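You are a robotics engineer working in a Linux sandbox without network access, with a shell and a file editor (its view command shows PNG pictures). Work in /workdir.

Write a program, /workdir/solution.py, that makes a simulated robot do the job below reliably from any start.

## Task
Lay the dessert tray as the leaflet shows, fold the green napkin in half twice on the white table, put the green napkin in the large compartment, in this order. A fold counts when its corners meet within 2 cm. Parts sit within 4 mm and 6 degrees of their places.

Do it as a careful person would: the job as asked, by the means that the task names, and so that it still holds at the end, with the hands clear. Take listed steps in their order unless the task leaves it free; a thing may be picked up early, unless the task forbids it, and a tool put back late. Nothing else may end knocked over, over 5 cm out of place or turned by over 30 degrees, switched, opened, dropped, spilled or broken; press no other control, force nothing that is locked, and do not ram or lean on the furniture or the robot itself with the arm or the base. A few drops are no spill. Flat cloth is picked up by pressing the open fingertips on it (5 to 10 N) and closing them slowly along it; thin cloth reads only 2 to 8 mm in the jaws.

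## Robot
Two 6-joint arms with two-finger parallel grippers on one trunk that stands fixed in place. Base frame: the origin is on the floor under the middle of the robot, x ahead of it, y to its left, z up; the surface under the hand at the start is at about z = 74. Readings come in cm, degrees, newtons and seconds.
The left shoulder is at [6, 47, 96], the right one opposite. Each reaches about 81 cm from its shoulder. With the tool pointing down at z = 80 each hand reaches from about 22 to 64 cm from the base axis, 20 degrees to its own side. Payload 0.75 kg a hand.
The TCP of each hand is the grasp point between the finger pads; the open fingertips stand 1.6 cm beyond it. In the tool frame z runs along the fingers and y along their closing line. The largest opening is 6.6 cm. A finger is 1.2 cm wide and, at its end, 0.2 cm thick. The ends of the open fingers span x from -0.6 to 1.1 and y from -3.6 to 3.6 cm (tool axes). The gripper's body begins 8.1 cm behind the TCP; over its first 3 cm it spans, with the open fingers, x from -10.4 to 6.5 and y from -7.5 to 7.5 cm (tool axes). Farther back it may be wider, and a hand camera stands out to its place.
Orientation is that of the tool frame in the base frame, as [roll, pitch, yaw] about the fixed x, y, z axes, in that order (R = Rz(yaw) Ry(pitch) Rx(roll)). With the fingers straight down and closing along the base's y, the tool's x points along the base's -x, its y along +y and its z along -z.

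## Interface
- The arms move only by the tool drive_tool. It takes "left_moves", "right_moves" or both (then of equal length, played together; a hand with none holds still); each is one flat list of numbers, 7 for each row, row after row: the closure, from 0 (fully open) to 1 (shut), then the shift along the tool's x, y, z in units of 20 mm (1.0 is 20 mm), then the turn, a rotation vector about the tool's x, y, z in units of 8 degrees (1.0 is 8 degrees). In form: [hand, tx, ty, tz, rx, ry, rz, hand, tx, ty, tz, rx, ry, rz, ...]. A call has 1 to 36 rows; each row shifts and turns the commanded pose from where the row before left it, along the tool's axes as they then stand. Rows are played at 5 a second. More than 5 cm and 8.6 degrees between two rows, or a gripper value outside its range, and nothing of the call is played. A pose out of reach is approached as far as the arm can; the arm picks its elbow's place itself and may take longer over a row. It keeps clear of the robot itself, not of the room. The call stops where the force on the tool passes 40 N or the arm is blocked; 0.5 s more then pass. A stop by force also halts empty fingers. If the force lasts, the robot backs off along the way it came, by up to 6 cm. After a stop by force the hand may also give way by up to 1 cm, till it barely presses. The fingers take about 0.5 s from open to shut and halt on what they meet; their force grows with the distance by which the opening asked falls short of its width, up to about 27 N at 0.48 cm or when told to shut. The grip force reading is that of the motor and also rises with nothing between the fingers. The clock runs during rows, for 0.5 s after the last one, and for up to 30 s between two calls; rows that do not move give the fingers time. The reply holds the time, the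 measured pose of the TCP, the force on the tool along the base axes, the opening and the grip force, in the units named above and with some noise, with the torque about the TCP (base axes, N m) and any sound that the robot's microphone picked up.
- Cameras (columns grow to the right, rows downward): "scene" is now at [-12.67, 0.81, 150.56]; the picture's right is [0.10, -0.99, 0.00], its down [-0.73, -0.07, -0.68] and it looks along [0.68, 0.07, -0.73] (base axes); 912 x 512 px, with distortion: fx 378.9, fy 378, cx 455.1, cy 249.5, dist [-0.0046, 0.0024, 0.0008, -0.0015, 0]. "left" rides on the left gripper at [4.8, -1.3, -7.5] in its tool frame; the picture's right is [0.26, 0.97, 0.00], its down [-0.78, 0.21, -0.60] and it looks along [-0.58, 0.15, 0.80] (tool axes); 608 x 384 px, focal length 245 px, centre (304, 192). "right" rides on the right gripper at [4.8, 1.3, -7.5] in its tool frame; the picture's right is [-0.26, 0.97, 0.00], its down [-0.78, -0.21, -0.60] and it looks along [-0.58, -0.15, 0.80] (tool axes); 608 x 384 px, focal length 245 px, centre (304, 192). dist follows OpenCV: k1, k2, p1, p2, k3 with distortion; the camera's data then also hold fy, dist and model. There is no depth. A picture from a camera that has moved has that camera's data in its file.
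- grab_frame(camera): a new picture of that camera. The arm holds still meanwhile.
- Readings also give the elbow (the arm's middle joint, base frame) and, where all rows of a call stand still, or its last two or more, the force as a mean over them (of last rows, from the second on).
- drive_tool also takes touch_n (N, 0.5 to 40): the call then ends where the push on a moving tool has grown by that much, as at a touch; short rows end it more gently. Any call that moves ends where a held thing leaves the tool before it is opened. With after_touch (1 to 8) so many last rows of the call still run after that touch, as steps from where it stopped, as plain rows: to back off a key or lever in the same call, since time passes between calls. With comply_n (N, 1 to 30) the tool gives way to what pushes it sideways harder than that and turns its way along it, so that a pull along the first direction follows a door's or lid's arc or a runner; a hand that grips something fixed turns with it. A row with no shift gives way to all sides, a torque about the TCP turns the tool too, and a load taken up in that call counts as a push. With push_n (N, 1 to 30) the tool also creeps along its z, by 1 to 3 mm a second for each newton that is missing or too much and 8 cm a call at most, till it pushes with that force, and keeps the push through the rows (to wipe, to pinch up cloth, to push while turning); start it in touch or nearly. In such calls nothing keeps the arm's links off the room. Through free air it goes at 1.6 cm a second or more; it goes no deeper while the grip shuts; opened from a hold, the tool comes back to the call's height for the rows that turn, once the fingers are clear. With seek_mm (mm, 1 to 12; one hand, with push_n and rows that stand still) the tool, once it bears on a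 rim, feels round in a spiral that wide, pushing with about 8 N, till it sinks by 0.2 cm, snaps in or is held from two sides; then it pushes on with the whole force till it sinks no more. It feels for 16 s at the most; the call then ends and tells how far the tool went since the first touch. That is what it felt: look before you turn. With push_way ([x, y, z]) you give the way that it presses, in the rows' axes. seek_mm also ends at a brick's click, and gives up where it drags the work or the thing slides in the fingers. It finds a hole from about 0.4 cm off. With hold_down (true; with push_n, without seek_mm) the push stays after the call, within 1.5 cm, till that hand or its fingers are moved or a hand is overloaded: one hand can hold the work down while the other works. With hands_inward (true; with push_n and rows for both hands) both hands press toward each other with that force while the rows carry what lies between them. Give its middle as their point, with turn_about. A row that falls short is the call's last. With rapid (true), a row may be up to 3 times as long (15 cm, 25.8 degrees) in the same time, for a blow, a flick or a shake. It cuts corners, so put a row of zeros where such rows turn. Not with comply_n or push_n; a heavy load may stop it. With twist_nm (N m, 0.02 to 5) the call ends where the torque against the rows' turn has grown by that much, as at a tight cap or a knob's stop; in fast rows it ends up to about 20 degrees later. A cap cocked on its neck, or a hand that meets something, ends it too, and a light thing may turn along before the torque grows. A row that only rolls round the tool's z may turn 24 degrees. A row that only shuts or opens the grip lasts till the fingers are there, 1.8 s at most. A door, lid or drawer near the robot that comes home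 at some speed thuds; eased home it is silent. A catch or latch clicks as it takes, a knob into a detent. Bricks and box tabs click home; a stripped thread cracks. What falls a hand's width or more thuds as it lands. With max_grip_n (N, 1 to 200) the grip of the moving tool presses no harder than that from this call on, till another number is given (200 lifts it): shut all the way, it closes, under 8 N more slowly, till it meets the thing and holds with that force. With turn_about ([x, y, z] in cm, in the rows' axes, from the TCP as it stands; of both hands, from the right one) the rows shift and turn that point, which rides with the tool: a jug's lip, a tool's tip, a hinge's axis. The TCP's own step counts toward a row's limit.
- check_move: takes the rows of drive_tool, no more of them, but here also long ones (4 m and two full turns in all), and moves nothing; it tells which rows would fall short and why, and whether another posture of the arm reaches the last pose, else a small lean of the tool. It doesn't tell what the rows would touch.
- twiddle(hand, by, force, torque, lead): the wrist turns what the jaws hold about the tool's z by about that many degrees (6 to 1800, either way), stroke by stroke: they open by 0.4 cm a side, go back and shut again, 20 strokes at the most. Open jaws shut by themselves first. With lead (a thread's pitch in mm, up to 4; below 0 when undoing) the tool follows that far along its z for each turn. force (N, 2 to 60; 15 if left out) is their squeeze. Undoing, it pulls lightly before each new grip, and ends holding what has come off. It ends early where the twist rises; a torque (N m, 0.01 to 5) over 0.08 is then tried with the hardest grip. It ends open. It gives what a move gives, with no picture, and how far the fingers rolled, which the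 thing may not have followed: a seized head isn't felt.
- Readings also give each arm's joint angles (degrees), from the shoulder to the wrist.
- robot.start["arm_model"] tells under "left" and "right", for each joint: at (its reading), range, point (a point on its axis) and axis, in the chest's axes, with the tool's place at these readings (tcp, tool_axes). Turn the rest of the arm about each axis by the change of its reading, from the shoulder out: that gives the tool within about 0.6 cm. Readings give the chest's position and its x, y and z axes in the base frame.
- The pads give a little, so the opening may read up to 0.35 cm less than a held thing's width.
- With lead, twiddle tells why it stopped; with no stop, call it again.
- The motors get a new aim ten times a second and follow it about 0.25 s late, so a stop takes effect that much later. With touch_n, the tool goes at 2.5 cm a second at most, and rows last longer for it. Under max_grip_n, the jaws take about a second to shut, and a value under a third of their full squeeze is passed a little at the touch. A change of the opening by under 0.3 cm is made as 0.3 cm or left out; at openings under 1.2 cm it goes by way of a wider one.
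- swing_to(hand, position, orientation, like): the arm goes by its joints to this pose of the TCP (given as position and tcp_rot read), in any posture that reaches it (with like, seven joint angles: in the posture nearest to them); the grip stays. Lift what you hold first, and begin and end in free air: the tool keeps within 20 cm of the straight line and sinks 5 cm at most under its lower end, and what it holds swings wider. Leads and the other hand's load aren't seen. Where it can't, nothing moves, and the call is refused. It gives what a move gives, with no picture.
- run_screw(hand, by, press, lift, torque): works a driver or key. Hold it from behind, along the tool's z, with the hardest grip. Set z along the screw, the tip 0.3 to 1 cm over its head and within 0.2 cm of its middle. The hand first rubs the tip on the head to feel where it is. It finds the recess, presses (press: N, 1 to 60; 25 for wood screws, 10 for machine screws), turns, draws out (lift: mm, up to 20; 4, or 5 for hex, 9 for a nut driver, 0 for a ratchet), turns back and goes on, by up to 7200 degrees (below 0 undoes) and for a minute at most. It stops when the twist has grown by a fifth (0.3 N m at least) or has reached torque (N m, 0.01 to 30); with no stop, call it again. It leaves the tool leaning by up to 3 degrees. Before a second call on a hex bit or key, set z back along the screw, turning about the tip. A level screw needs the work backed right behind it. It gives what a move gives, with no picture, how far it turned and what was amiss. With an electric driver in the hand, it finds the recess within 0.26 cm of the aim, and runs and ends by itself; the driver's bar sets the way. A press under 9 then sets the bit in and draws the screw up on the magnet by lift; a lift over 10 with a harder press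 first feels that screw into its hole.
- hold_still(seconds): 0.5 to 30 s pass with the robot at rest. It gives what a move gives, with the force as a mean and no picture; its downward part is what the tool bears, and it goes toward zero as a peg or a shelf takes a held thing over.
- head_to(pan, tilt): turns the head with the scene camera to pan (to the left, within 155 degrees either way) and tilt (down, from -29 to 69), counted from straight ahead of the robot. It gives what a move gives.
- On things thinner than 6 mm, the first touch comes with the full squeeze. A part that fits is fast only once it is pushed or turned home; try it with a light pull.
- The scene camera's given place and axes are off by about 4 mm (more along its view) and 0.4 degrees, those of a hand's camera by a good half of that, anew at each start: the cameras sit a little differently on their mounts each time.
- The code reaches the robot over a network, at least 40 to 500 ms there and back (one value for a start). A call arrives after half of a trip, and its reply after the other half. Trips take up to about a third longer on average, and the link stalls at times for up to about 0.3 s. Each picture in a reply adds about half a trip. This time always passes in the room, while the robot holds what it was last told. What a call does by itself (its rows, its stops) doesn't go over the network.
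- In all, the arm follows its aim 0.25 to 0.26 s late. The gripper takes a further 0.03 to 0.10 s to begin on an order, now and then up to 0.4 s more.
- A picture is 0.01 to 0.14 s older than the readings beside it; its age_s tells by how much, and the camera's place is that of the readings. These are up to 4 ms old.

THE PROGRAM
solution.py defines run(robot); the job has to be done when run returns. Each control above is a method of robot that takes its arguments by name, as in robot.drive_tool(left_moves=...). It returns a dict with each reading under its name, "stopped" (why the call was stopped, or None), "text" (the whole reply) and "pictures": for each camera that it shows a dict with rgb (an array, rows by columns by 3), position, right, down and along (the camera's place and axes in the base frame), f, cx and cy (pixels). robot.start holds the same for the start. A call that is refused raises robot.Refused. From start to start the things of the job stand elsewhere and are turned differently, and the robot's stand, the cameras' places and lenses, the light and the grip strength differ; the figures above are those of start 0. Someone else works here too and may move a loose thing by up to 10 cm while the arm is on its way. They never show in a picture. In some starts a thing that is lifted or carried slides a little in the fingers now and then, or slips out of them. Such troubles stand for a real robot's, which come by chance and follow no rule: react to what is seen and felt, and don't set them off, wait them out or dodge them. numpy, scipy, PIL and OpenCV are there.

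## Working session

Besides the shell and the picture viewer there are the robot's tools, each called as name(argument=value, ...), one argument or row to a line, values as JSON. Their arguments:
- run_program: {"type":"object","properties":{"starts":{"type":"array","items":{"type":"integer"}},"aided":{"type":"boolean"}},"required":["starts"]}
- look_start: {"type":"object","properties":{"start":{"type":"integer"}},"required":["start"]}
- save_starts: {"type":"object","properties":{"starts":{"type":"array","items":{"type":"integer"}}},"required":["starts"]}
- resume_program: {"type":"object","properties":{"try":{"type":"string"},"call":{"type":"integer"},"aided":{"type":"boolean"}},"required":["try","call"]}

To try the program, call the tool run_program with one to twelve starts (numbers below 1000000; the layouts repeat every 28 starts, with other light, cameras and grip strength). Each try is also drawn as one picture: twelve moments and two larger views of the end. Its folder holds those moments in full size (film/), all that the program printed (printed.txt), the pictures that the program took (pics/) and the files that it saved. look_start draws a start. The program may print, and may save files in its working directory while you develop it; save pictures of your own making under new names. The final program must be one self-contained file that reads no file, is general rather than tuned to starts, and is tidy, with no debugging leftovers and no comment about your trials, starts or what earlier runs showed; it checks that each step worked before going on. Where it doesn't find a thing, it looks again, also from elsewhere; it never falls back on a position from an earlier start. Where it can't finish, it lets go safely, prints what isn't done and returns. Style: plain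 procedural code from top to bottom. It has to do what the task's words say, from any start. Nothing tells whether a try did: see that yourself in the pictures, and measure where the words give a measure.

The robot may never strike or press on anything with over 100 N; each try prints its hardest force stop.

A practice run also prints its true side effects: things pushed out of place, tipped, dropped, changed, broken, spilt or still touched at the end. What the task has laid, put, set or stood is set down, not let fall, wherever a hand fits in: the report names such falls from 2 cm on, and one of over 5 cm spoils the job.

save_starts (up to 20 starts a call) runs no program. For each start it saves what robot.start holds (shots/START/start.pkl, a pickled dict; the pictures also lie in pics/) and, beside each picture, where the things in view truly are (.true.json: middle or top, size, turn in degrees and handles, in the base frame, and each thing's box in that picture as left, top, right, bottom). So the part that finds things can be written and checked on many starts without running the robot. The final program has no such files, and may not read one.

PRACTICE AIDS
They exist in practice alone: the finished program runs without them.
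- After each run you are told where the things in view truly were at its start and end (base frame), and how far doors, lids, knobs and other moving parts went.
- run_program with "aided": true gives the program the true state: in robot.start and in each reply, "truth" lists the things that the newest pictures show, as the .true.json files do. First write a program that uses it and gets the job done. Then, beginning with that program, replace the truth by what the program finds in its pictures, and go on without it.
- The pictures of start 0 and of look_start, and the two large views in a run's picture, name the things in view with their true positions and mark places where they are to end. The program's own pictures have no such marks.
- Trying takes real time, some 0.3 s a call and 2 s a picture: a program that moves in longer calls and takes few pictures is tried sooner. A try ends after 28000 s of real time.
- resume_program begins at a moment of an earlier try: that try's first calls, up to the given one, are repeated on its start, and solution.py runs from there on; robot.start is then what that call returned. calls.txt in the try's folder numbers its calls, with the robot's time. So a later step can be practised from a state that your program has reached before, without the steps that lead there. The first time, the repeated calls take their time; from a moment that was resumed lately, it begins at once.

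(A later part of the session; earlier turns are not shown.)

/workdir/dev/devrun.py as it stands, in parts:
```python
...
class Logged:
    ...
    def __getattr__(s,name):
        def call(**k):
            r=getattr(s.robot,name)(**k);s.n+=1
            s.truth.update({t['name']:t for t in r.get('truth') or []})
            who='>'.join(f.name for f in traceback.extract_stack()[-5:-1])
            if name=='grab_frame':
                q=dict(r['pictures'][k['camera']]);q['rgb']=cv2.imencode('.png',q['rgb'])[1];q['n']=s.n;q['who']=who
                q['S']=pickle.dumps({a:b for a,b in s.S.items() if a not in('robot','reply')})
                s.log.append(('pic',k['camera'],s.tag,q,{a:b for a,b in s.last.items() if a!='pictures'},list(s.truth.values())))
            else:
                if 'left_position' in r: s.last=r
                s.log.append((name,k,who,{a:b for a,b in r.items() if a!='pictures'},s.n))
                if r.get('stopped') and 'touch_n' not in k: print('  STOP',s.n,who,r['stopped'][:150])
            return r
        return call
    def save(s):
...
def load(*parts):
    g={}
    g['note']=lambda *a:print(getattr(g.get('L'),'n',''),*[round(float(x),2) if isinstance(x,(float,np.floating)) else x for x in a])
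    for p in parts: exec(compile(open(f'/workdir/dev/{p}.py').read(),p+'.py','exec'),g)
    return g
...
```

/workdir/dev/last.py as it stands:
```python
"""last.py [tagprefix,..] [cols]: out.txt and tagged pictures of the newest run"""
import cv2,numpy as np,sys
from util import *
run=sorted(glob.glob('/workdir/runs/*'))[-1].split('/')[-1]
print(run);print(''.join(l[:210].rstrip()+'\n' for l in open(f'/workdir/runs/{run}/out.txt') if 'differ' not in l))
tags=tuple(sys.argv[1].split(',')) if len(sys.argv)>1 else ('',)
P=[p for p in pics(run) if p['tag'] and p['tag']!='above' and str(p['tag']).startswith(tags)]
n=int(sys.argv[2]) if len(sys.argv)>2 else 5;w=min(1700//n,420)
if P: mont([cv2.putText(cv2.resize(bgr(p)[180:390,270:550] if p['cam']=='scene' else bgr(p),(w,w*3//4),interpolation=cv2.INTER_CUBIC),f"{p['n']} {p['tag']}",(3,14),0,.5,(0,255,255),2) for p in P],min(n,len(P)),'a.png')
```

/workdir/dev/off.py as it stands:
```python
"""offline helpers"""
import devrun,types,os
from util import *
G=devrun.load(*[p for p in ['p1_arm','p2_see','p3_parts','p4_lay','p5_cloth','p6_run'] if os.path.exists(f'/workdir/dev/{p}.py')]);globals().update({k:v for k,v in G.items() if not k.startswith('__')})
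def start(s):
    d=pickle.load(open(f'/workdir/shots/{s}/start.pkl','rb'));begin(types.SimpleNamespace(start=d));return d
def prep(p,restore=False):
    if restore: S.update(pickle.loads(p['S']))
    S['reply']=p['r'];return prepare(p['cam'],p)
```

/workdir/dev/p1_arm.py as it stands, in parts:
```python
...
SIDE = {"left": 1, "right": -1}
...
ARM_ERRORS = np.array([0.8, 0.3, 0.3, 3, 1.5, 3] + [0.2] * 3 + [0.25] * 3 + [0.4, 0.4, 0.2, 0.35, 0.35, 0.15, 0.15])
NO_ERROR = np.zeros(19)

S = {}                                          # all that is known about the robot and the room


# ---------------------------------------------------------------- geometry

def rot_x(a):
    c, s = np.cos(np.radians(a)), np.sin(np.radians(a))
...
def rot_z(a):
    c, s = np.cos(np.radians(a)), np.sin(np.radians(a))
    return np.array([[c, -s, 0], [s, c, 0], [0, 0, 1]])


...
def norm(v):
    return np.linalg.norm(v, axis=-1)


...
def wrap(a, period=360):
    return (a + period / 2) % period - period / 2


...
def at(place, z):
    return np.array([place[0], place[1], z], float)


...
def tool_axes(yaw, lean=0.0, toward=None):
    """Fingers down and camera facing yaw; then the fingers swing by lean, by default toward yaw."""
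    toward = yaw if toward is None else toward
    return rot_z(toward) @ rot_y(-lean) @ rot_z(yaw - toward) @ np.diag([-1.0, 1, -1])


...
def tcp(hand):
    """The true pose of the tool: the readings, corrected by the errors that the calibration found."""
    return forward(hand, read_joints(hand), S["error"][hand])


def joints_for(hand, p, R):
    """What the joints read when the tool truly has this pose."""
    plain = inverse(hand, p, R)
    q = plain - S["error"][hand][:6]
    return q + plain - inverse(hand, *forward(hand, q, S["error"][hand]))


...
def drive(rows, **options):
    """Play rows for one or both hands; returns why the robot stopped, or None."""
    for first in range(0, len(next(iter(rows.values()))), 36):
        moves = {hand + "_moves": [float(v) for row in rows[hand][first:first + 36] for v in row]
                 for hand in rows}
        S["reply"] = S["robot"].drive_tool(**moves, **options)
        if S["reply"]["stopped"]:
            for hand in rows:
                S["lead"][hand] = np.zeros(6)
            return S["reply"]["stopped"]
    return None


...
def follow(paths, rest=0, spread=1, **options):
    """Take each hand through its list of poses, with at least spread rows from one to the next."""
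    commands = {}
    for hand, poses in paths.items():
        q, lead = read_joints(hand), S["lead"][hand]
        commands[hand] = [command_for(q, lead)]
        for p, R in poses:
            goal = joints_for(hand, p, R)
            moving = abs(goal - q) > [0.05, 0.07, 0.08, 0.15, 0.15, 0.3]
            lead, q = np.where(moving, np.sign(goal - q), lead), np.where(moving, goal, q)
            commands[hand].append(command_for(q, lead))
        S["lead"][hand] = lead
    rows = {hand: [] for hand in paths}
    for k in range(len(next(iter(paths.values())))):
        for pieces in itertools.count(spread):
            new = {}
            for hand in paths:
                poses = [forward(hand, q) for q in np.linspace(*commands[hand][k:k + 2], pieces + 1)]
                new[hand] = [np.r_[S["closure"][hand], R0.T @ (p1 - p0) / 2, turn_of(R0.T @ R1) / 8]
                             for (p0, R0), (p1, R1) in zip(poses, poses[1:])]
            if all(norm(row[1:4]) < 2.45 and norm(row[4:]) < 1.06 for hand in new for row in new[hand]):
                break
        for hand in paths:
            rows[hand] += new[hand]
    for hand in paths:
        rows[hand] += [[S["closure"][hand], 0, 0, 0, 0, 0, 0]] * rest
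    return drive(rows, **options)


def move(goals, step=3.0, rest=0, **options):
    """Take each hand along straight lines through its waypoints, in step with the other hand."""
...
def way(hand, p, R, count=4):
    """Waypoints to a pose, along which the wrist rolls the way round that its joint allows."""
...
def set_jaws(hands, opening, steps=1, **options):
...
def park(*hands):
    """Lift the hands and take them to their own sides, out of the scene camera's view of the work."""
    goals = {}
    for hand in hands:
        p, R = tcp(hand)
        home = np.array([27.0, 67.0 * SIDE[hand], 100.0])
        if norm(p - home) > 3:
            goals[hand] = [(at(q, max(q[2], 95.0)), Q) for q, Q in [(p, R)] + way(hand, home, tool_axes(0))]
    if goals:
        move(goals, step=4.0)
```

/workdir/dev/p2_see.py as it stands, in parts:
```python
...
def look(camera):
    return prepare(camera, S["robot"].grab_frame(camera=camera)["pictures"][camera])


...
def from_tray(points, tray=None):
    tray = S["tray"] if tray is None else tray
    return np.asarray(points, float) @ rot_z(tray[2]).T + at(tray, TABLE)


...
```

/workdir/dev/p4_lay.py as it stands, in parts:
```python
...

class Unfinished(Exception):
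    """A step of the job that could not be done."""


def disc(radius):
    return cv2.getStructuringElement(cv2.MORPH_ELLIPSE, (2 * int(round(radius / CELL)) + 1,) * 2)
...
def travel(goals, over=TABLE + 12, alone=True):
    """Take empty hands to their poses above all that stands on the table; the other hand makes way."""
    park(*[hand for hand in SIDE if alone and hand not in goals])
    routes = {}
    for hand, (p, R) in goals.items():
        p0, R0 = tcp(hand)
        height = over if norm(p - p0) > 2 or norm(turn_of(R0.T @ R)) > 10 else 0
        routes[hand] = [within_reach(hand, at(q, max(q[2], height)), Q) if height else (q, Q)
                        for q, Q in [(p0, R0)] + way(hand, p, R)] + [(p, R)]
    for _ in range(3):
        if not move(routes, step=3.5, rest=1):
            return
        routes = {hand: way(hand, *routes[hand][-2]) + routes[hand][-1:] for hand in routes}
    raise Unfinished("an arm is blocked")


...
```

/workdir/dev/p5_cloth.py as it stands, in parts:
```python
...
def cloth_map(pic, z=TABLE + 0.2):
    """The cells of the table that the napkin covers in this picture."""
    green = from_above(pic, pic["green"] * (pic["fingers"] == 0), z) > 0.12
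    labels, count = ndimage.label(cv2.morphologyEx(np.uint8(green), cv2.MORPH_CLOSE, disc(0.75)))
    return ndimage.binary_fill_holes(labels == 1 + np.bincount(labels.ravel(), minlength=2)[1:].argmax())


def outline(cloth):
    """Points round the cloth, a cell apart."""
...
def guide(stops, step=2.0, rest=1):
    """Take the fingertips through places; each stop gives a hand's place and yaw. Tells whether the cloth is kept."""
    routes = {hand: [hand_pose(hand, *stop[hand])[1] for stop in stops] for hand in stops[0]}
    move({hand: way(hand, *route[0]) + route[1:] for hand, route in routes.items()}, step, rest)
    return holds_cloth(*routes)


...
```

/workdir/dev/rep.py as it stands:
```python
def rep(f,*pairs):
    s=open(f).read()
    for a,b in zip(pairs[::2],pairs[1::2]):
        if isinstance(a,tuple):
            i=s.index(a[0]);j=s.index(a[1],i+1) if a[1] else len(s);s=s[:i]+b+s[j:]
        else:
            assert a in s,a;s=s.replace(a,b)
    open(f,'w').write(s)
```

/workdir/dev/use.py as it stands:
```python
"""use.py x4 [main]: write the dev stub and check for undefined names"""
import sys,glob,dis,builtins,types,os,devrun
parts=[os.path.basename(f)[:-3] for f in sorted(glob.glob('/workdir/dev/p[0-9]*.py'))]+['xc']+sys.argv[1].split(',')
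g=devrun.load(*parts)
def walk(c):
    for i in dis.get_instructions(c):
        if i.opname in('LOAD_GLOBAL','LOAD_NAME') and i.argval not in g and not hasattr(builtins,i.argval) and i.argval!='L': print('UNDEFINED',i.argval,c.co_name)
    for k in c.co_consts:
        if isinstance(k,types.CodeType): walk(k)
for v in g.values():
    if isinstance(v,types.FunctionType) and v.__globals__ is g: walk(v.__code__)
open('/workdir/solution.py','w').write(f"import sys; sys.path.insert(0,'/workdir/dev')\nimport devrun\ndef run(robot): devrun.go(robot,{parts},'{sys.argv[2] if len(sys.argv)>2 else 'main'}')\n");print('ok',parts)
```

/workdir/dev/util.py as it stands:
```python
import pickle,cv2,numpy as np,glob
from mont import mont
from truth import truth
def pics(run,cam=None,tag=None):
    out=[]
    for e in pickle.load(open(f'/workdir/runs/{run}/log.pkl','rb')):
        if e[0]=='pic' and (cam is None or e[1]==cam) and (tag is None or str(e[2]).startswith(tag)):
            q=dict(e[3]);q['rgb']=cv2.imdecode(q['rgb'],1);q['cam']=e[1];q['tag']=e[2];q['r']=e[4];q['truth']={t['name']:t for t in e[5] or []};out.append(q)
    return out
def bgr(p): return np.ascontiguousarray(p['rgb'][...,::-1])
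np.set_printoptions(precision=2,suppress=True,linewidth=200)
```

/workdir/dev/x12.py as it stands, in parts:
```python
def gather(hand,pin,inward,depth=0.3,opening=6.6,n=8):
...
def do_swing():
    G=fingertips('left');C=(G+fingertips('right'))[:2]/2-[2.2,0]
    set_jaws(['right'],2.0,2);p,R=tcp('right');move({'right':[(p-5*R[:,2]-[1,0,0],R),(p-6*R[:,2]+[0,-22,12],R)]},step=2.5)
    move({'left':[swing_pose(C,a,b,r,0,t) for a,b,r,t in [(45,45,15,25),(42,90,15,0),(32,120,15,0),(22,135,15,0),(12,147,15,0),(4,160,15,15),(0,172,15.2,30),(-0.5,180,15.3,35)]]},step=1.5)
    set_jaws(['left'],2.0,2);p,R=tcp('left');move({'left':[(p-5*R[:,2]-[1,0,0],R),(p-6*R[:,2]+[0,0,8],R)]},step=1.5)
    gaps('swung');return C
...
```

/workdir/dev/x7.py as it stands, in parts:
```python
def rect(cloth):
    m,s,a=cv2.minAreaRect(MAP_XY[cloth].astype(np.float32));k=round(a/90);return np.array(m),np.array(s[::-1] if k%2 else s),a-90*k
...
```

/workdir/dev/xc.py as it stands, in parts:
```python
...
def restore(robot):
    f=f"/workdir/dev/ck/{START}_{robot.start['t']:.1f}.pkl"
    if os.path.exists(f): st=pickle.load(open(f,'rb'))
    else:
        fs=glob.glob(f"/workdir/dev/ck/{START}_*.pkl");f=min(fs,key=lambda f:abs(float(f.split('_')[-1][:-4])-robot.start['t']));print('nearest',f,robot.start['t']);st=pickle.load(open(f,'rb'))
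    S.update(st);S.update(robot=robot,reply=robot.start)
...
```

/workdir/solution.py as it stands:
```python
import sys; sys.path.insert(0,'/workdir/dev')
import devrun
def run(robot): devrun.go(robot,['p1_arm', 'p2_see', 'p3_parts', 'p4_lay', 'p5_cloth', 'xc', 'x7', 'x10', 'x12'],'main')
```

```bash
cd /workdir/dev; cat lay28.py; python lay28.py; nproc; free -g | head -2; grep -h -i "out of reach" -r /workdir/runs/034_start0/*.txt | head -3; python - <<'E'
import pickle,glob
for f in ['/workdir/runs/034_start0/log.pkl']+glob.glob('/workdir/runs/030_start*/log.pkl')[:3]:
    for e in pickle.load(open(f,'rb')):
        if e[0]=='drive_tool' and 'reach' in e[3]['text']:
            t=e[3]['text'];i=t.index('reach');print(f[-22:],e[4],e[2],repr(t[:t.index('\n')][:330]))
E
```

```text
from off import *
def panel(s,k=3.0):
    T=truth(s);im=np.full((int(95*k),int(90*k*1.0)+int(30*k),3),90,np.uint8)
    to=lambda p:(int((30-p[1])*k),int((100-p[0])*k))
    def box(c,size,yaw,col,th=-1):
        P=np.array([to(np.array(c[:2])+rot_z(yaw)[:2,:2]@(np.array(size[:2])/2*q)) for q in((1,1),(1,-1),(-1,-1),(-1,1))]);cv2.fillPoly(im,[P],col)
    t=T.get('white table');t and box(t['top'],t['size'],t['yaw'],(230,230,230))
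    t=T[TRAY];box(t['centre'],t['size'],t['yaw'],(40,80,130));tray=np.r_[t['centre'][:2],t['yaw']]
    c=from_tray(COMPARTMENT,tray);box(c,(21,21),t['yaw'],(60,170,60))
    for n in (GLASS,JUG,MACARON): cv2.circle(im,to(from_tray(PARTS[n]['place'],tray)),int(PARTS[n]['radius']*k),(255,150,0),-1)
    t=T.get('dessert tray leaflet');t and box(t['centre'],t['size'],t['yaw'],(180,180,255))
    for n,t in T.items():
        if n not in list(PARTS)+[TRAY,NAPKIN,'white table','large compartment','dessert tray leaflet']: print(s,n,t)
    for r in(58,72): cv2.circle(im,to((6,-47)),int(r*k),(0,0,255),1);cv2.circle(im,to((6,47)),int(r*k),(255,0,0),1)
    cv2.putText(im,f"{s} yaw {tray[2]:.0f}",(3,im.shape[0]-5),0,.6,(0,255,255),2);return im,to,tray,T
if __name__=='__main__':
    mont([panel(s,2.5)[0] for s in range(28)],6,'a.png')
    for s in range(28):
        T=truth(s);t=T.get('white table',{'top':[0,0]});print(s,T[TRAY]['centre'][:2],T[TRAY]['yaw'],'table y',t['top'][1]-61,t['top'][1]+61,'x',round(t['top'][0]-31.3,1))
0 [49.9, -26.4] -95.0 table y -51.0 71.0 x 21.2
1 [54.5, -40.3] 4.0 table y -61.0 61.0 x 31.2
2 [37.9, -40.8] 178.0 table y -61.0 61.0 x 21.2
3 [44.5, -46.2] -172.0 table y -66.0 56.0 x 26.2
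4 [52.4, -30.1] 178.0 table y -51.0 71.0 x 31.2
5 [57.8, -28.3] 75.0 table y -51.0 71.0 x 21.2
6 [50.7, -35.6] -100.0 table y -56.0 66.0 x 26.2
7 [51.2, -25.5] -88.0 table y -51.0 71.0 x 31.2
8 [54.0, -35.0] -80.0 table y -56.0 66.0 x 26.2
9 [51.4, -35.3] -18.0 table y -56.0 66.0 x 26.2
10 [57.2, -34.3] -89.0 table y -51.0 71.0 x 26.2
11 [48.8, -26.7] -87.0 table y -51.0 71.0 x 21.2
12 [48.6, -44.9] 87.0 table y -61.0 61.0 x 21.2
13 [61.4, -30.6] -91.0 table y -56.0 66.0 x 26.2
14 [51.4, -42.1] -86.0 table y -66.0 56.0 x 26.2
15 [39.2, -25.6] -177.0 table y -61 61 x -31.3
16 [45.5, -36.1] -91.0 table y -61.0 61.0 x 21.2
17 [55.3, -23.9] -102.0 table y -46.0 76.0 x 26.2
18 [48.3, -28.4] -180.0 table y -51.0 71.0 x 21.2
19 [41.5, -35.6] -178.0 table y -61 61 x -31.3
20 [49.3, -33.7] -91.0 table y -51.0 71.0 x 21.2
21 [48.5, -42.2] -101.0 table y -66.0 56.0 x 26.2
22 [52.1, -37.4] -98.0 table y -61.0 61.0 x 31.2
23 [58.2, -38.3] 80.0 table y -61.0 61.0 x 21.2
24 [54.7, -26.5] -94.0 table y -51.0 71.0 x 21.2
25 [53.8, -35.0] 175.0 table y -56.0 66.0 x 31.2
26 [48.6, -42.6] -80.0 table y -66.0 56.0 x 26.2
27 [48.1, -41.1] -94.0 table y -56.0 66.0 x 26.2
2
               total        used        free      shared  buff/cache   available
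Mem:               3           0           0           0           2           3
uns/034_start0/log.pkl 7 park>move>follow>drive 't: 353.1'
uns/034_start0/log.pkl 13 travel>move>follow>drive 't: 365.5'
uns/034_start0/log.pkl 14 gather>move>follow>drive 't: 366.7'
uns/034_start0/log.pkl 15 gather>move>follow>drive 't: 367.9'
uns/034_start0/log.pkl 21 guide>move>follow>drive 't: 380.0'
uns/034_start0/log.pkl 25 guide>move>follow>drive 't: 393.5'
uns/030_start4/log.pkl 15 park>move>follow>drive 't: 43.0'
uns/030_start4/log.pkl 16 park>move>follow>drive 't: 44.7'
uns/030_start4/log.pkl 22 park>move>follow>drive 't: 60.1'
uns/030_start4/log.pkl 23 park>move>follow>drive 't: 61.2'
uns/030_start4/log.pkl 29 park>move>follow>drive 't: 78.6'
ns/030_start13/log.pkl 32 quick_start>move>follow>drive 't: 82.5'
ns/030_start13/log.pkl 36 quick_start>move>follow>drive 't: 91.4'
ns/030_start13/log.pkl 38 park>move>follow>drive 't: 96.6'
ns/030_start13/log.pkl 40 quick_start>move>follow>drive 't: 99.3'
ns/030_start13/log.pkl 43 quick_start>move>follow>drive 't: 102.6'
ns/030_start13/log.pkl 46 park>move>follow>drive 't: 107.3'
ns/030_start13/log.pkl 57 park>move>follow>drive 't: 133.6'
ns/030_start13/log.pkl 66 guide>move>follow>drive 't: 149.4'
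ns/030_start13/log.pkl 67 guide>move>follow>drive 't: 151.3'
ns/030_start13/log.pkl 69 guide>move>follow>drive 't: 152.3'
ns/030_start13/log.pkl 71 guide>move>follow>drive 't: 153.8'
ns/030_start13/log.pkl 74 park>move>follow>drive 't: 158.2'
ns/030_start13/log.pkl 85 park>move>follow>drive 't: 188.5'
ns/030_start13/log.pkl 93 guide>move>follow>drive 't: 206.5'
ns/030_start13/log.pkl 94 guide>move>follow>drive 't: 208.4'
ns/030_start13/log.pkl 96 guide>move>follow>drive 't: 209.6'
ns/030_start13/log.pkl 98 guide>move>follow>drive 't: 211.6'
ns/030_start13/log.pkl 101 park>move>follow>drive 't: 219.1'
ns/030_start13/log.pkl 112 park>move>follow>drive 't: 248.7'
ns/030_start13/log.pkl 120 guide>move>follow>drive 't: 264.3'
ns/030_start13/log.pkl 121 guide>move>follow>drive 't: 266.4'
ns/030_start13/log.pkl 123 guide>move>follow>drive 't: 267.6'
```

View /workdir/dev/a.png

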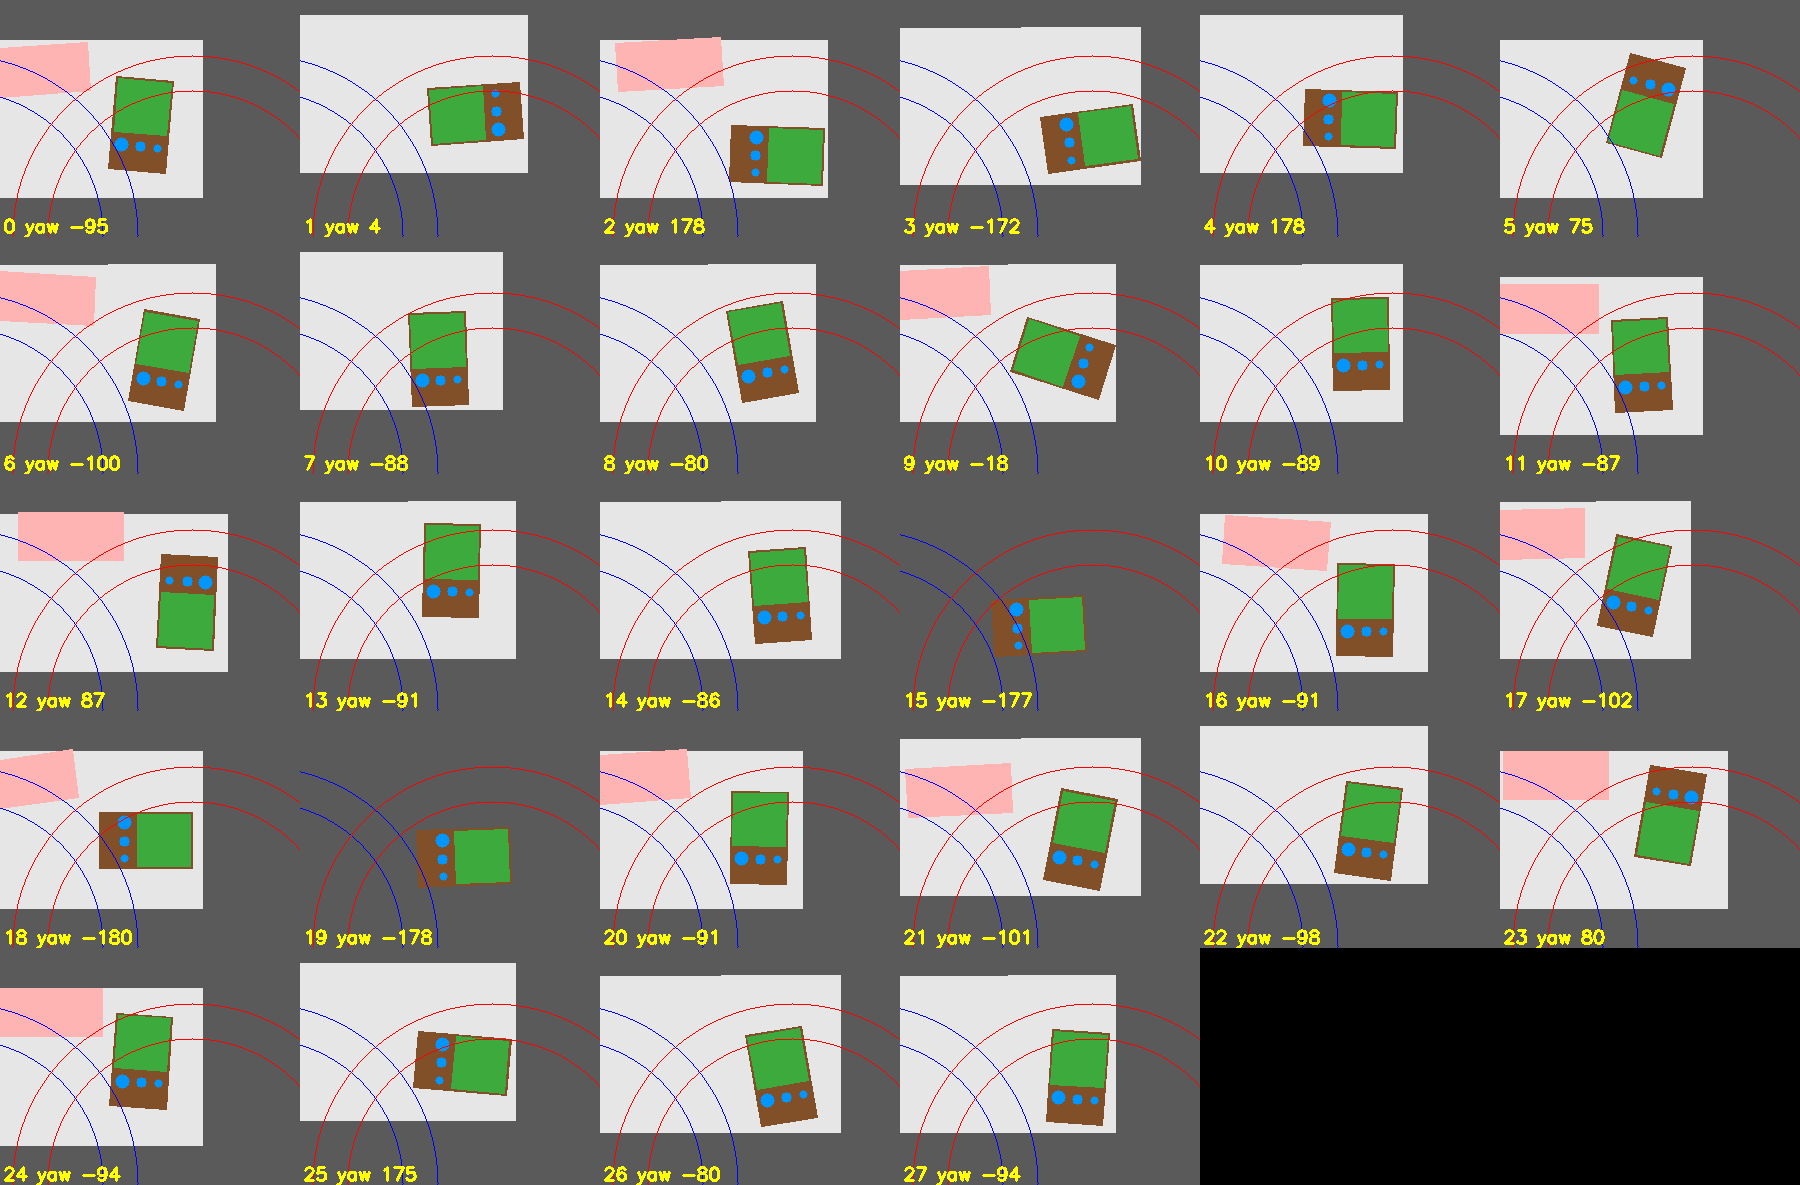

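```bash
cd /workdir/dev; python - <<'E'
import pickle,glob,re,collections
c=collections.Counter();ex={}
for f in ['/workdir/runs/034_start0/log.pkl']+glob.glob('/workdir/runs/030_start*/log.pkl'):
    for e in pickle.load(open(f,'rb')):
        if e[0]=='drive_tool' and 'reach' in e[3]['text']:
            l=[l for l in e[3]['text'].split('\n') if 'reach' in l][0]
            k=re.sub(r'[-\d.]+','#',l);c[k]+=1;ex[k]=l
for k,n in c.most_common(9): print(n,ex[k][:420])
print(list(e[3].keys()))
E
```

```text
21 right hand out of reach, approached as far as the arm can: row 8 (row 8: joint 4 at its end (1 is at the shoulder); short by 2.1 cm and 4.0 degrees)
6 right hand out of reach, approached as far as the arm can: row 2 (row 2: joint 4, 6 at its end (1 is at the shoulder); short by 2.1 cm and 4.0 degrees)
5 left hand out of reach, approached as far as the arm can: row 1 (row 1: joint 6 at its end (1 is at the shoulder); short by 2.2 cm and 1.0 degrees)
3 right hand out of reach, approached as far as the arm can: row 1 (row 1: the arm would meet the other arm; short by 1.0 cm and 1.0 degrees)
2 right hand out of reach, approached as far as the arm can: row 2 (row 2: the arm can't take that pose from this posture; short by 0.8 cm and 0.0 degrees)
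1 left hand out of reach, approached as far as the arm can: row 5 (row 5: the arm would meet the robot's body; short by 1.2 cm and 0.0 degrees)
['stopped', 'text', 't', 'left_position', 'left_tcp_rot', 'left_force', 'left_torque', 'left_gripper_width', 'left_grip_force', 'left_joint angles', 'left_elbow', 'right_position', 'right_tcp_rot', 'right_force', 'right_torque', 'right_gripper_width', 'right_grip_force', 'right_joint angles', 'right_elbow', "left joints allow a turn about the tool's z of", "right joints allow a turn about the tool's z of", 'chest position', 'chest axes', 'head pan, tilt', 'truth']
```

```bash
cd /workdir/dev; python - <<'E'
from rep import rep
rep('p4_lay.py','''class Unfinished(Exception):
    """A step of the job that could not be done."""


''','',
'''        if not move(routes, step=3.5, rest=1):
            return
''','''        if not move(routes, step=3.5, rest=1) or all(norm(tcp(hand)[0] - goals[hand][0]) < 1.5 for hand in goals):
            return
''')
rep('p1_arm.py','''# all that is known about the robot and the room
''','''# all that is known about the robot and the room


class Unfinished(Exception):
    """A step of the job that could not be done."""
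''',
'''        if S["reply"]["stopped"]:
            for hand in rows:
                S["lead"][hand] = np.zeros(6)
            return S["reply"]["stopped"]
''','''        if S["reply"]["stopped"] or "out of reach" in S["reply"]["text"]:
            for hand in rows:
                S["lead"][hand] = np.zeros(6)
            return S["reply"]["stopped"] or "out of reach"
''',
'''            goal = joints_for(hand, p, R)
''','''            goal = joints_for(hand, p, R)
            wrist = q[3:] if abs(goal[3]) > 135 else q[3:] + wrap(goal[3:] - q[3:])
            goal = np.clip(np.r_[goal[:3], wrist], *JOINT_RANGES)
''',
'''NO_ERROR = np''','''JOINT_RANGES = np.array([[-170, -100, 13, -135, 7, -171], [170, 69.5, 175, 135, 124, 171]])
NO_ERROR = np''',
('''    goals = {}
    for hand in hands:
        p, R = tcp(hand)
        home''',None),'''    for attempt in range(5):
        goals = {}
        for hand in hands:
            p, R = tcp(hand)
            home, aside = np.array([27.0, 67.0 * SIDE[hand], 100.0]), p + attempt * np.array([0, 4 * SIDE[hand], 0])
            if norm(p - home) > 3:
                goals[hand] = [(at(q, max(q[2], 95.0)), Q) for q, Q in [(aside, R)] + way(hand, home, tool_axes(0))]
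        if not goals or not move(goals, step=4.0):
            return
    raise Unfinished("an arm is blocked")
''')
rep('devrun.py',"            return r\n        return call","                if 'out of reach' in r.get('text',''): print('  SHORT',s.n,who,[l for l in r['text'].split('\\n') if 'out of reach' in l][0].replace('out of reach, approached as far as the arm can','')[:150])\n            return r\n        return call")
E
python - <<'E'
import pickle
d=pickle.load(open('/workdir/shots/0/start.pkl','rb'))
print([j['range'] for j in (d['arm_model']['left']['joints'] if 'joints' in d['arm_model']['left'] else [])] or d['arm_model']['left'])
E
python use.py x7,x10,x12
```

```text
{'at': [50.82, 11.27, 0.0, 83.74, 0.07, 85.65, 50.75], 'range': [[-175.0, 175.0], [-104.0, 70.0], [0.0, 0.0], [2.0, 178.0], [-175.0, 175.0], [-105.0, 126.0], [-175.0, 175.0]], 'point': [[6.0, 47.0, -4.8], [6.0, 47.0, 0.0], [6.0, 47.0, 0.0], [13.4, 37.93, 28.26], [25.98, 22.48, 26.51], [32.28, 14.76, 25.64], [32.19, 14.85, 15.16]], 'axis': [[0.0, 0.0, -1.0], [0.7752, 0.6318, 0.0], [0.0, 0.0, 0.0], [0.7752, 0.6318, 0.0], [-0.6294, 0.7722, 0.0874], [0.7751, 0.6319, -0.0011], [0.0082, -0.0082, 0.9999]], 'slides': [False, False, False, False, False, False, False], 'tcp': [32.12, 14.92, 5.66], 'tool_axes': [[-1.0, 0.0002, 0.0074], [0.0003, 1.0, 0.0082], [-0.0074, 0.0082, -0.9999]]}
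ok ['p1_arm', 'p2_see', 'p3_parts', 'p4_lay', 'p5_cloth', 'xc', 'x7', 'x10', 'x12']
```

resume_program(
  try="032_start0",
  call=113,
  aided=true,
)

```text
start 0: the program ran to its end; ended at 438 s after 32 calls; force stops 0; side effects: none; picture: runs/035_start0/film.png
truly, at the start (base frame, cm): dessert tray middle [49.9, -26.4, 75.0], turned -95.0 degrees; mousse glass middle [43.3, 8.3, 77.2], turned 62.0 degrees; cherry middle [34.7, 3.6, 75.0], turned -52.0 degrees; cream jug middle [46.9, -6.0, 76.5], turned -125.0 degrees; jug lid middle [55.7, -5.9, 75.3], turned -72.0 degrees; macaron middle [55.5, 1.4, 75.0], turned -144.0 degrees; small spoon middle [28.4, 12.0, 74.5], turned 133.0 degrees; green napkin middle [46.1, 29.7, 76.3], its own corners [[51.5, 28.7, 74.1], [48.9, 20.3, 74.1], [41.5, 24.0, 74.1], [47.7, 41.0, 74.1]], 21% lying open; white table top [52.5, 10.0, 74.0], turned -90.0 degrees; large compartment top [57.1, -27.1, 74.5], turned -95.0 degrees; dessert tray leaflet middle [71.9, 15.4, 87.3], turned -86.0 degrees
truly, at the end (base frame, cm): dessert tray middle [49.9, -26.4, 75.0], turned -95.0 degrees; mousse glass middle [60.5, 80.9, 77.2], turned 132.0 degrees; cherry middle [47.5, 82.1, 75.0], turned 45.0 degrees; cream jug middle [41.4, -26.3, 77.5], turned -143.0 degrees; jug lid middle [36.8, -16.5, 75.9], turned -68.0 degrees; macaron middle [42.3, 82.2, 75.0], turned -58.0 degrees; small spoon middle [36.8, 79.2, 74.5], turned -120.0 degrees; green napkin middle [42.8, 8.3, 75.4], its own corners [[46.2, 14.9, 74.1], [48.7, 15.3, 74.1], [52.3, 14.7, 74.2], [45.5, 14.9, 74.1]], 15% lying open; white table top [52.5, 10.0, 74.0], turned -90.0 degrees; large compartment top [57.1, -27.1, 74.5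], turned -95.0 degrees
```

```bash
cd /workdir/dev; python last.py s 5
```

```text
035_start0
9 swung open 0.26 top 76.1 [[49.4, -4.2, 74.1], [49.9, -4.5, 74.2], [49.8, -5.0, 74.2], [50.7, -3.6, 74.5]] w 1.98 1.98 real 80
9 GAPS swung [0.6 0.5 1.7 1.5 0.9 1.2]
10 CHECKPOINT swung 364.7
11 C [33.77 11.22]
15 GATHER 2.14 -135 lean -29 f 2.0 tips [-0.47  1.11  0.07] w 0.27
16 g K [49.4 -4.2 74.2] [[-0.4, 0.2], [0.0, -0.1], [-0.3, -0.6], [0.7, 0.7]] gap 1.67 open 0.24 0.27
17 g K [49.4 -4.2 74.2] [[-0.4, 0.2], [0.0, -0.2], [-0.3, -0.6], [0.7, 0.7]] gap 1.67 open 0.24 0.27
19 half K [50.  -3.8 74.2] [[-0.4, 0.0], [0.1, -0.2], [-0.2, -0.7], [0.4, 0.8]] gap 1.67 open 0.15 0.27
21 hang K [51.  -2.8 77. ] [[0.8, 4.0], [1.6, 1.8], [-2.1, -3.2], [-0.3, -2.6]] gap 7.68 open 0.1 0.27
22 hang K [51.1 -3.  77.1] [[0.9, 4.0], [1.7, 1.6], [-2.3, -2.8], [-0.3, -2.8]] gap 7.52 open 0.1 0.27
25 down1 K [52.2 -2.5 74.2] [[2.5, 4.8], [2.0, 2.3], [-1.5, -3.5], [-3.1, -3.5]] gap 10.02 open 0.16 0.24
28 down2 K [47.8 14.7 74.1] [[-1.9, 0.1], [0.8, 0.2], [3.9, -0.4], [-2.8, 0.1]] gap 6.62 open 0.14 0.27
32 end K [48.2 15.  74.1] [[-2.0, -0.1], [0.5, 0.3], [4.1, -0.3], [-2.7, -0.1]] gap 6.8 open 0.15 3.96
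real 323
```

View /workdir/dev/a.png

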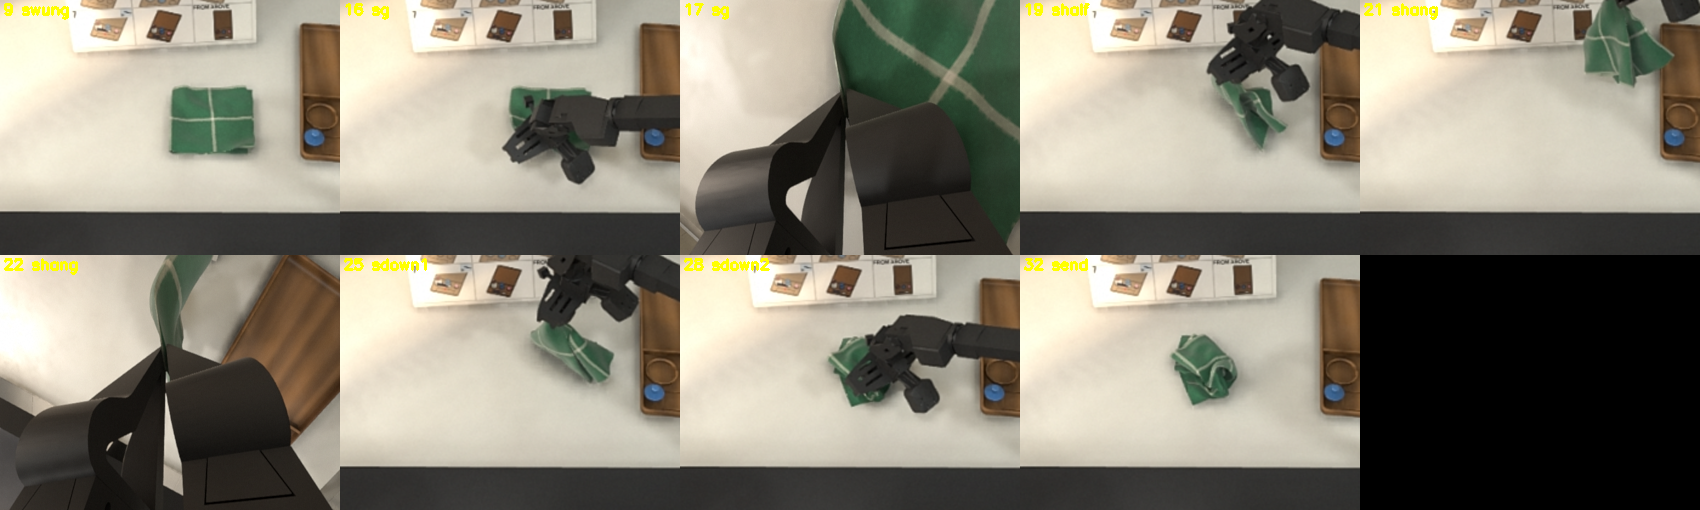

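```bash
cd /workdir/dev; cat > x13.py <<'E'
def main(robot):
    restore(robot);do_swing()
    ring=outline(cloth_map(look('scene')));K=ring[(ring@[1,-1]).argmax()];note('K',K);o=rot_z(135)[:2,0]
    pin=K+5.0*o;yaw=gather('right',pin,135,depth=0.5);kk('g');kk('g','right')
    guide([{'right':(at(pin+a*o,TABLE+z),yaw)} for a,z in((0,2),(1.5,7),(5,12))],1.5,1);kk('half')
    guide([{'right':(at(pin+a*o,TABLE+z),yaw)} for a,z in((10,17),(14,22))],1.5,4);kk('hang');kk('hang','left')
    guide([{'right':(at(pin+a*o,TABLE+z),yaw)} for a,z in((14,20),(11,18),(5,16.5),(-2,13))],1.5);kk('down1')
    guide([{'right':(at(pin+a*o,TABLE+z),yaw)} for a,z in((-6,7),(-9,1.2))],1.5);kk('down2')
    set_jaws(['right'],4,3);p,R=tcp('right');move({'right':[(p+6*UP,R)]},step=1.2);park('right');kk('end')
E
python use.py x7,x10,x12,x13
```

```text
ok ['p1_arm', 'p2_see', 'p3_parts', 'p4_lay', 'p5_cloth', 'xc', 'x7', 'x10', 'x12', 'x13']
```

resume_program(
  try="032_start0",
  call=113,
  aided=true,
)

```text
start 0: the program ran to its end; ended at 410 s after 30 calls; force stops 0; side effects: none; picture: runs/036_start0/film.png
truly, at the start (base frame, cm): dessert tray middle [49.9, -26.4, 75.0], turned -95.0 degrees; mousse glass middle [43.3, 8.3, 77.2], turned 62.0 degrees; cherry middle [34.7, 3.6, 75.0], turned -52.0 degrees; cream jug middle [46.9, -6.0, 76.5], turned -125.0 degrees; jug lid middle [55.7, -5.9, 75.3], turned -72.0 degrees; macaron middle [55.5, 1.4, 75.0], turned -144.0 degrees; small spoon middle [28.4, 12.0, 74.5], turned 133.0 degrees; green napkin middle [46.1, 29.7, 76.3], its own corners [[51.5, 28.7, 74.1], [48.9, 20.3, 74.1], [41.5, 24.0, 74.1], [47.7, 41.0, 74.1]], 21% lying open; white table top [52.5, 10.0, 74.0], turned -90.0 degrees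; large compartment top [57.1, -27.1, 74.5], turned -95.0 degrees; dessert tray leaflet middle [71.9, 15.4, 87.3], turned -86.0 degrees
truly, at the end (base frame, cm): dessert tray middle [49.9, -26.4, 75.0], turned -95.0 degrees; mousse glass middle [60.5, 80.9, 77.2], turned 132.0 degrees; cherry middle [47.5, 82.1, 75.0], turned 45.0 degrees; cream jug middle [41.4, -26.3, 77.5], turned -143.0 degrees; jug lid middle [36.8, -16.5, 75.9], turned -68.0 degrees; macaron middle [42.3, 82.2, 75.0], turned -58.0 degrees; small spoon middle [36.8, 79.2, 74.5], turned -120.0 degrees; green napkin middle [41.9, 2.7, 75.8], its own corners [[46.5, 0.7, 74.1], [46.6, 0.1, 74.3], [44.4, -3.0, 74.1], [54.5, -7.7, 75.1]], 26% lying open; white table top [52.5, 10.0, 74.0], turned -90.0 degrees; large compartment top [57.1, -27.1, 74.5], turned -95.0 degrees
```

```bash
cd /workdir/dev; python last.py s 5
```

```text
036_start0
9 swung open 0.26 top 76.1 [[49.5, -4.2, 74.1], [50.0, -4.5, 74.2], [49.8, -5.1, 74.2], [50.7, -3.6, 74.5]] w 1.98 1.98 real 64
9 GAPS swung [0.6 0.6 1.8 1.4 1.  1.2]
10 CHECKPOINT swung 364.5
11 K [48.88 -4.43]
15 GATHER 1.32 45 lean 20 f 3.2 tips [ 0.77 -0.25  0.08] w 0.21
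16 g K [48.9 -2.6 74.7] [[0.4, -0.6], [0.6, -1.0], [0.4, -0.1], [-1.4, 1.5]] gap 3.77 open 0.26 0.21
17 g K [48.9 -2.6 74.7] [[0.4, -0.6], [0.6, -1.0], [0.4, -0.1], [-1.4, 1.5]] gap 3.77 open 0.26 0.21
19 half K [47.6 -2.2 77.4] [[1.5, -1.2], [1.8, -1.8], [2.0, -1.8], [-5.1, 4.8]] gap 16.54 open 0.25 0.21
21 hang K [43.4  1.8 80.2] [[3.0, -1.1], [2.9, -1.7], [0.6, -3.8], [-6.6, 6.5]] gap 27.45 open 0.16 0.21
22 hang K [43.4  1.8 80.2] [[3.0, -1.1], [2.9, -1.7], [0.6, -3.8], [-6.6, 6.5]] gap 27.45 open 0.16 0.21
24 down1 K [46.2 -1.  78. ] [[0.2, 1.7], [0.3, 1.1], [-2.3, -1.5], [1.9, -1.4]] gap 16.06 open 0.22 0.21
26 down2 K [47.6 -2.4 75. ] [[-1.1, 3.0], [-1.0, 2.4], [-3.2, -0.6], [5.4, -4.8]] gap 10.75 open 0.25 0.21
30 end K [48.  -2.5 74.4] [[-1.5, 3.2], [-1.4, 2.6], [-3.6, -0.5], [6.5, -5.2]] gap 11.64 open 0.26 3.99
real 159
```

View /workdir/dev/a.png

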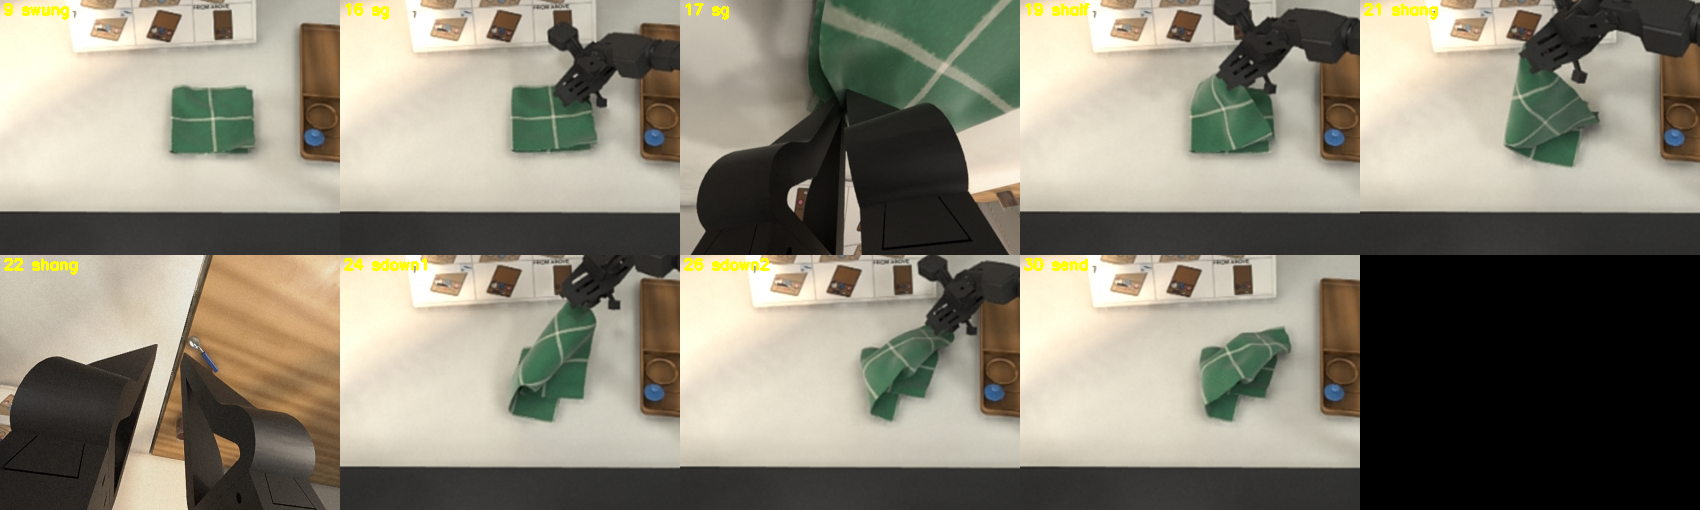

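```bash
cd /workdir/dev; ls ../runs | tr '\n' ' ' | cut -c1-1500; ls ../runs/036_start0; cat > x13.py <<'E'
def tow(hand,yaw0,h0,stops,L_=13):
    guide([{hand:(at(np.array(A)+L_*rot_z(h)[:2,0],TABLE+z),yaw0+h-h0)} for A,h,z in stops],1.2,1)
def main(robot):
    restore(robot);do_swing()
    m,s,a=rect(cloth_map(look('scene')));note(m,s,a)
    pin=m-[s[0]/2-4,0];yaw=gather('right',pin,0,depth=0.5);kk('g');kk('g','right')
    A=pin+[13,0];goal=from_tray(COMPARTMENT)[:2];note('goal',goal)
    S['relief']=S['relief']*0+TABLE
    tow('right',yaw,180,[(A-[0,k/3],180+15*k,1.0) for k in range(0,6)]);kk('turn')
    tow('right',yaw,180,[(A-[0,2],270,2.5),(A-[0,2.3],285,3.5),(A-[0,2.5],295,3.5)]);kk('up');kk('up','right')
    tow('right',yaw,180,[(A+[2.5,-8],292,3.5)]);kk('rim');kk('rim','right')
    tow('right',yaw,180,[(A+[4.5,-14],283,3.0)]);kk('in')
    tow('right',yaw,180,[(goal+[0,8.5],268,1.5)]);kk('there')
    set_jaws(['right'],4,3);p,R=tcp('right');move({'right':[(p+6*UP,R)]},step=1.2);park('right');kk('end')
E
python use.py x7,x10,x12,x13
```

```text
003_start0 004_start0 004_start12 004_start2 004_start8 005_start0 005_start5 005_start8 006_start11 006_start16 006_start20 006_start21 007_start11 007_start12 007_start2 008_start0 008_start10 008_start19 008_start3 008_start5 008_start7 009_start19 010_start10 010_start19 010_start25 010_start27 010_start4 010_start7 011_start19 011_start23 011_start25 011_start27 011_start4 011_start5 012_start13 012_start15 012_start17 012_start23 012_start4 012_start5 013_start23 014_start13 015_start5 016_start10 016_start12 016_start19 016_start2 016_start23 016_start27 016_start3 016_start4 017_start10 017_start12 017_start19 017_start2 017_start23 017_start25 017_start27 017_start3 018_start10 018_start12 018_start13 018_start19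 018_start2 018_start23 018_start27 018_start3 019_start10 019_start12 019_start13 019_start19 019_start2 019_start23 019_start27 019_start3 020_start10 020_start12 020_start13 020_start19 020_start2 020_start23 020_start27 020_start3 021_start3 022_start3 023_start3 024_start3 025_start3 026_start3 027_start3 028_start3 029_start3 030_start0 030_start12 030_start13 030_start2 030_start23 030_start3 030_start4 030_start7 031_start0 032_start0 033_start0 034_start0 035_start0 036_start0 
calls.txt
film
film.png
log.pkl
out.txt
pics
printed.txt
solution.py
ok ['p1_arm', 'p2_see', 'p3_parts', 'p4_lay', 'p5_cloth', 'xc', 'x7', 'x10', 'x12', 'x13']
```

resume_program(
  try="032_start0",
  call=113,
  aided=true,
)

```text
start 0: the program ran to its end; ended at 410 s after 33 calls; force stops 0; side effects: none; picture: runs/037_start0/film.png
truly, at the start (base frame, cm): dessert tray middle [49.9, -26.4, 75.0], turned -95.0 degrees; mousse glass middle [43.3, 8.3, 77.2], turned 62.0 degrees; cherry middle [34.7, 3.6, 75.0], turned -52.0 degrees; cream jug middle [46.9, -6.0, 76.5], turned -125.0 degrees; jug lid middle [55.7, -5.9, 75.3], turned -72.0 degrees; macaron middle [55.5, 1.4, 75.0], turned -144.0 degrees; small spoon middle [28.4, 12.0, 74.5], turned 133.0 degrees; green napkin middle [46.1, 29.7, 76.3], its own corners [[51.5, 28.7, 74.1], [48.9, 20.3, 74.1], [41.5, 24.0, 74.1], [47.7, 41.0, 74.1]], 21% lying open; white table top [52.5, 10.0, 74.0], turned -90.0 degrees; large compartment top [57.1, -27.1, 74.5], turned -95.0 degrees; dessert tray leaflet middle [71.9, 15.4, 87.3], turned -86.0 degrees
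truly, at the end (base frame, cm): dessert tray middle [46.2, -41.9, 75.0], turned -117.0 degrees; mousse glass middle [60.5, 80.9, 77.2], turned 132.0 degrees; cherry middle [47.5, 82.1, 75.0], turned 45.0 degrees; cream jug middle [38.4, -38.6, 77.1], turned -163.0 degrees; jug lid middle [37.7, -27.8, 75.9], turned -90.0 degrees; macaron middle [42.3, 82.2, 75.0], turned -58.0 degrees; small spoon middle [36.8, 79.2, 74.5], turned -120.0 degrees; green napkin middle [59.6, -26.9, 74.4], its own corners [[68.7, -21.5, 74.1], [69.3, -22.0, 74.1], [69.8, -22.3, 74.2], [69.0, -21.7, 74.7]], 25% lying open; white table top [52.5, 10.0, 74.0], turned -90.0 degrees; large compartment top [52.7, -45.2, 74.5], turned -117.0 degrees
```

```bash
cd /workdir/dev; python last.py s 5
```

```text
037_start0
9 swung open 0.27 top 75.9 [[49.5, -4.2, 74.1], [49.9, -4.7, 74.2], [49.8, -5.1, 74.2], [50.7, -3.7, 74.6]] w 1.98 1.98 real 73
9 GAPS swung [0.6 0.4 1.7 1.4 1.  1.3]
10 CHECKPOINT swung 364.0
11 [41.38  3.75] [17.25 17.  ] 0.0
15 GATHER 1.03 -90 lean -20 f 3.9 tips [-0.38  0.13  0.01] w 0.66
16 g K [50.1 -4.1 74.2] [[-0.4, 0.2], [-0.1, -0.2], [-0.2, -0.7], [0.8, 0.8]] gap 1.83 open 0.23 0.66
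17 g K [50.2 -4.1 74.2] [[-0.5, 0.2], [-0.1, -0.2], [-0.3, -0.7], [0.7, 0.8]] gap 1.83 open 0.24 0.66
17 goal [ 57.07 -27.03]
19 turn K [59.4 -1.6 74.3] [[-0.4, -0.3], [0.2, -0.1], [0.5, -0.4], [-0.4, 1.0]] gap 1.71 open 0.23 0.6
21 up K [63.   1.  74.3] [[-0.2, -0.4], [0.2, -0.0], [0.5, -0.2], [-0.7, 0.7]] gap 1.55 open 0.2 0.48
22 up K [63.   1.  74.3] [[-0.2, -0.4], [0.2, -0.1], [0.5, -0.2], [-0.7, 0.6]] gap 1.55 open 0.2 0.48
24 rim K [63.4 -2.8 74.2] [[0.0, -0.0], [0.1, -0.0], [0.2, -0.1], [-0.4, 0.2]] gap 0.75 open 0.18 0.51
25 rim K [63.4 -2.8 74.2] [[0.0, -0.0], [0.1, -0.0], [0.2, -0.1], [-0.4, 0.2]] gap 0.75 open 0.18 0.51
27 in K [ 68.4 -13.2  74.3] [[-0.6, 0.3], [0.1, -0.2], [0.5, -0.3], [-0.2, 0.2]] gap 1.31 open 0.2 0.51
29 there K [ 69.2 -22.   74.3] [[-0.5, 0.4], [0.1, -0.2], [0.5, -0.4], [-0.2, 0.2]] gap 1.28 open 0.21 0.48
33 end K [ 69.2 -21.9  74.3] [[-0.5, 0.4], [0.1, -0.1], [0.6, -0.4], [-0.2, 0.2]] gap 1.36 open 0.25 4.05
real 207
```

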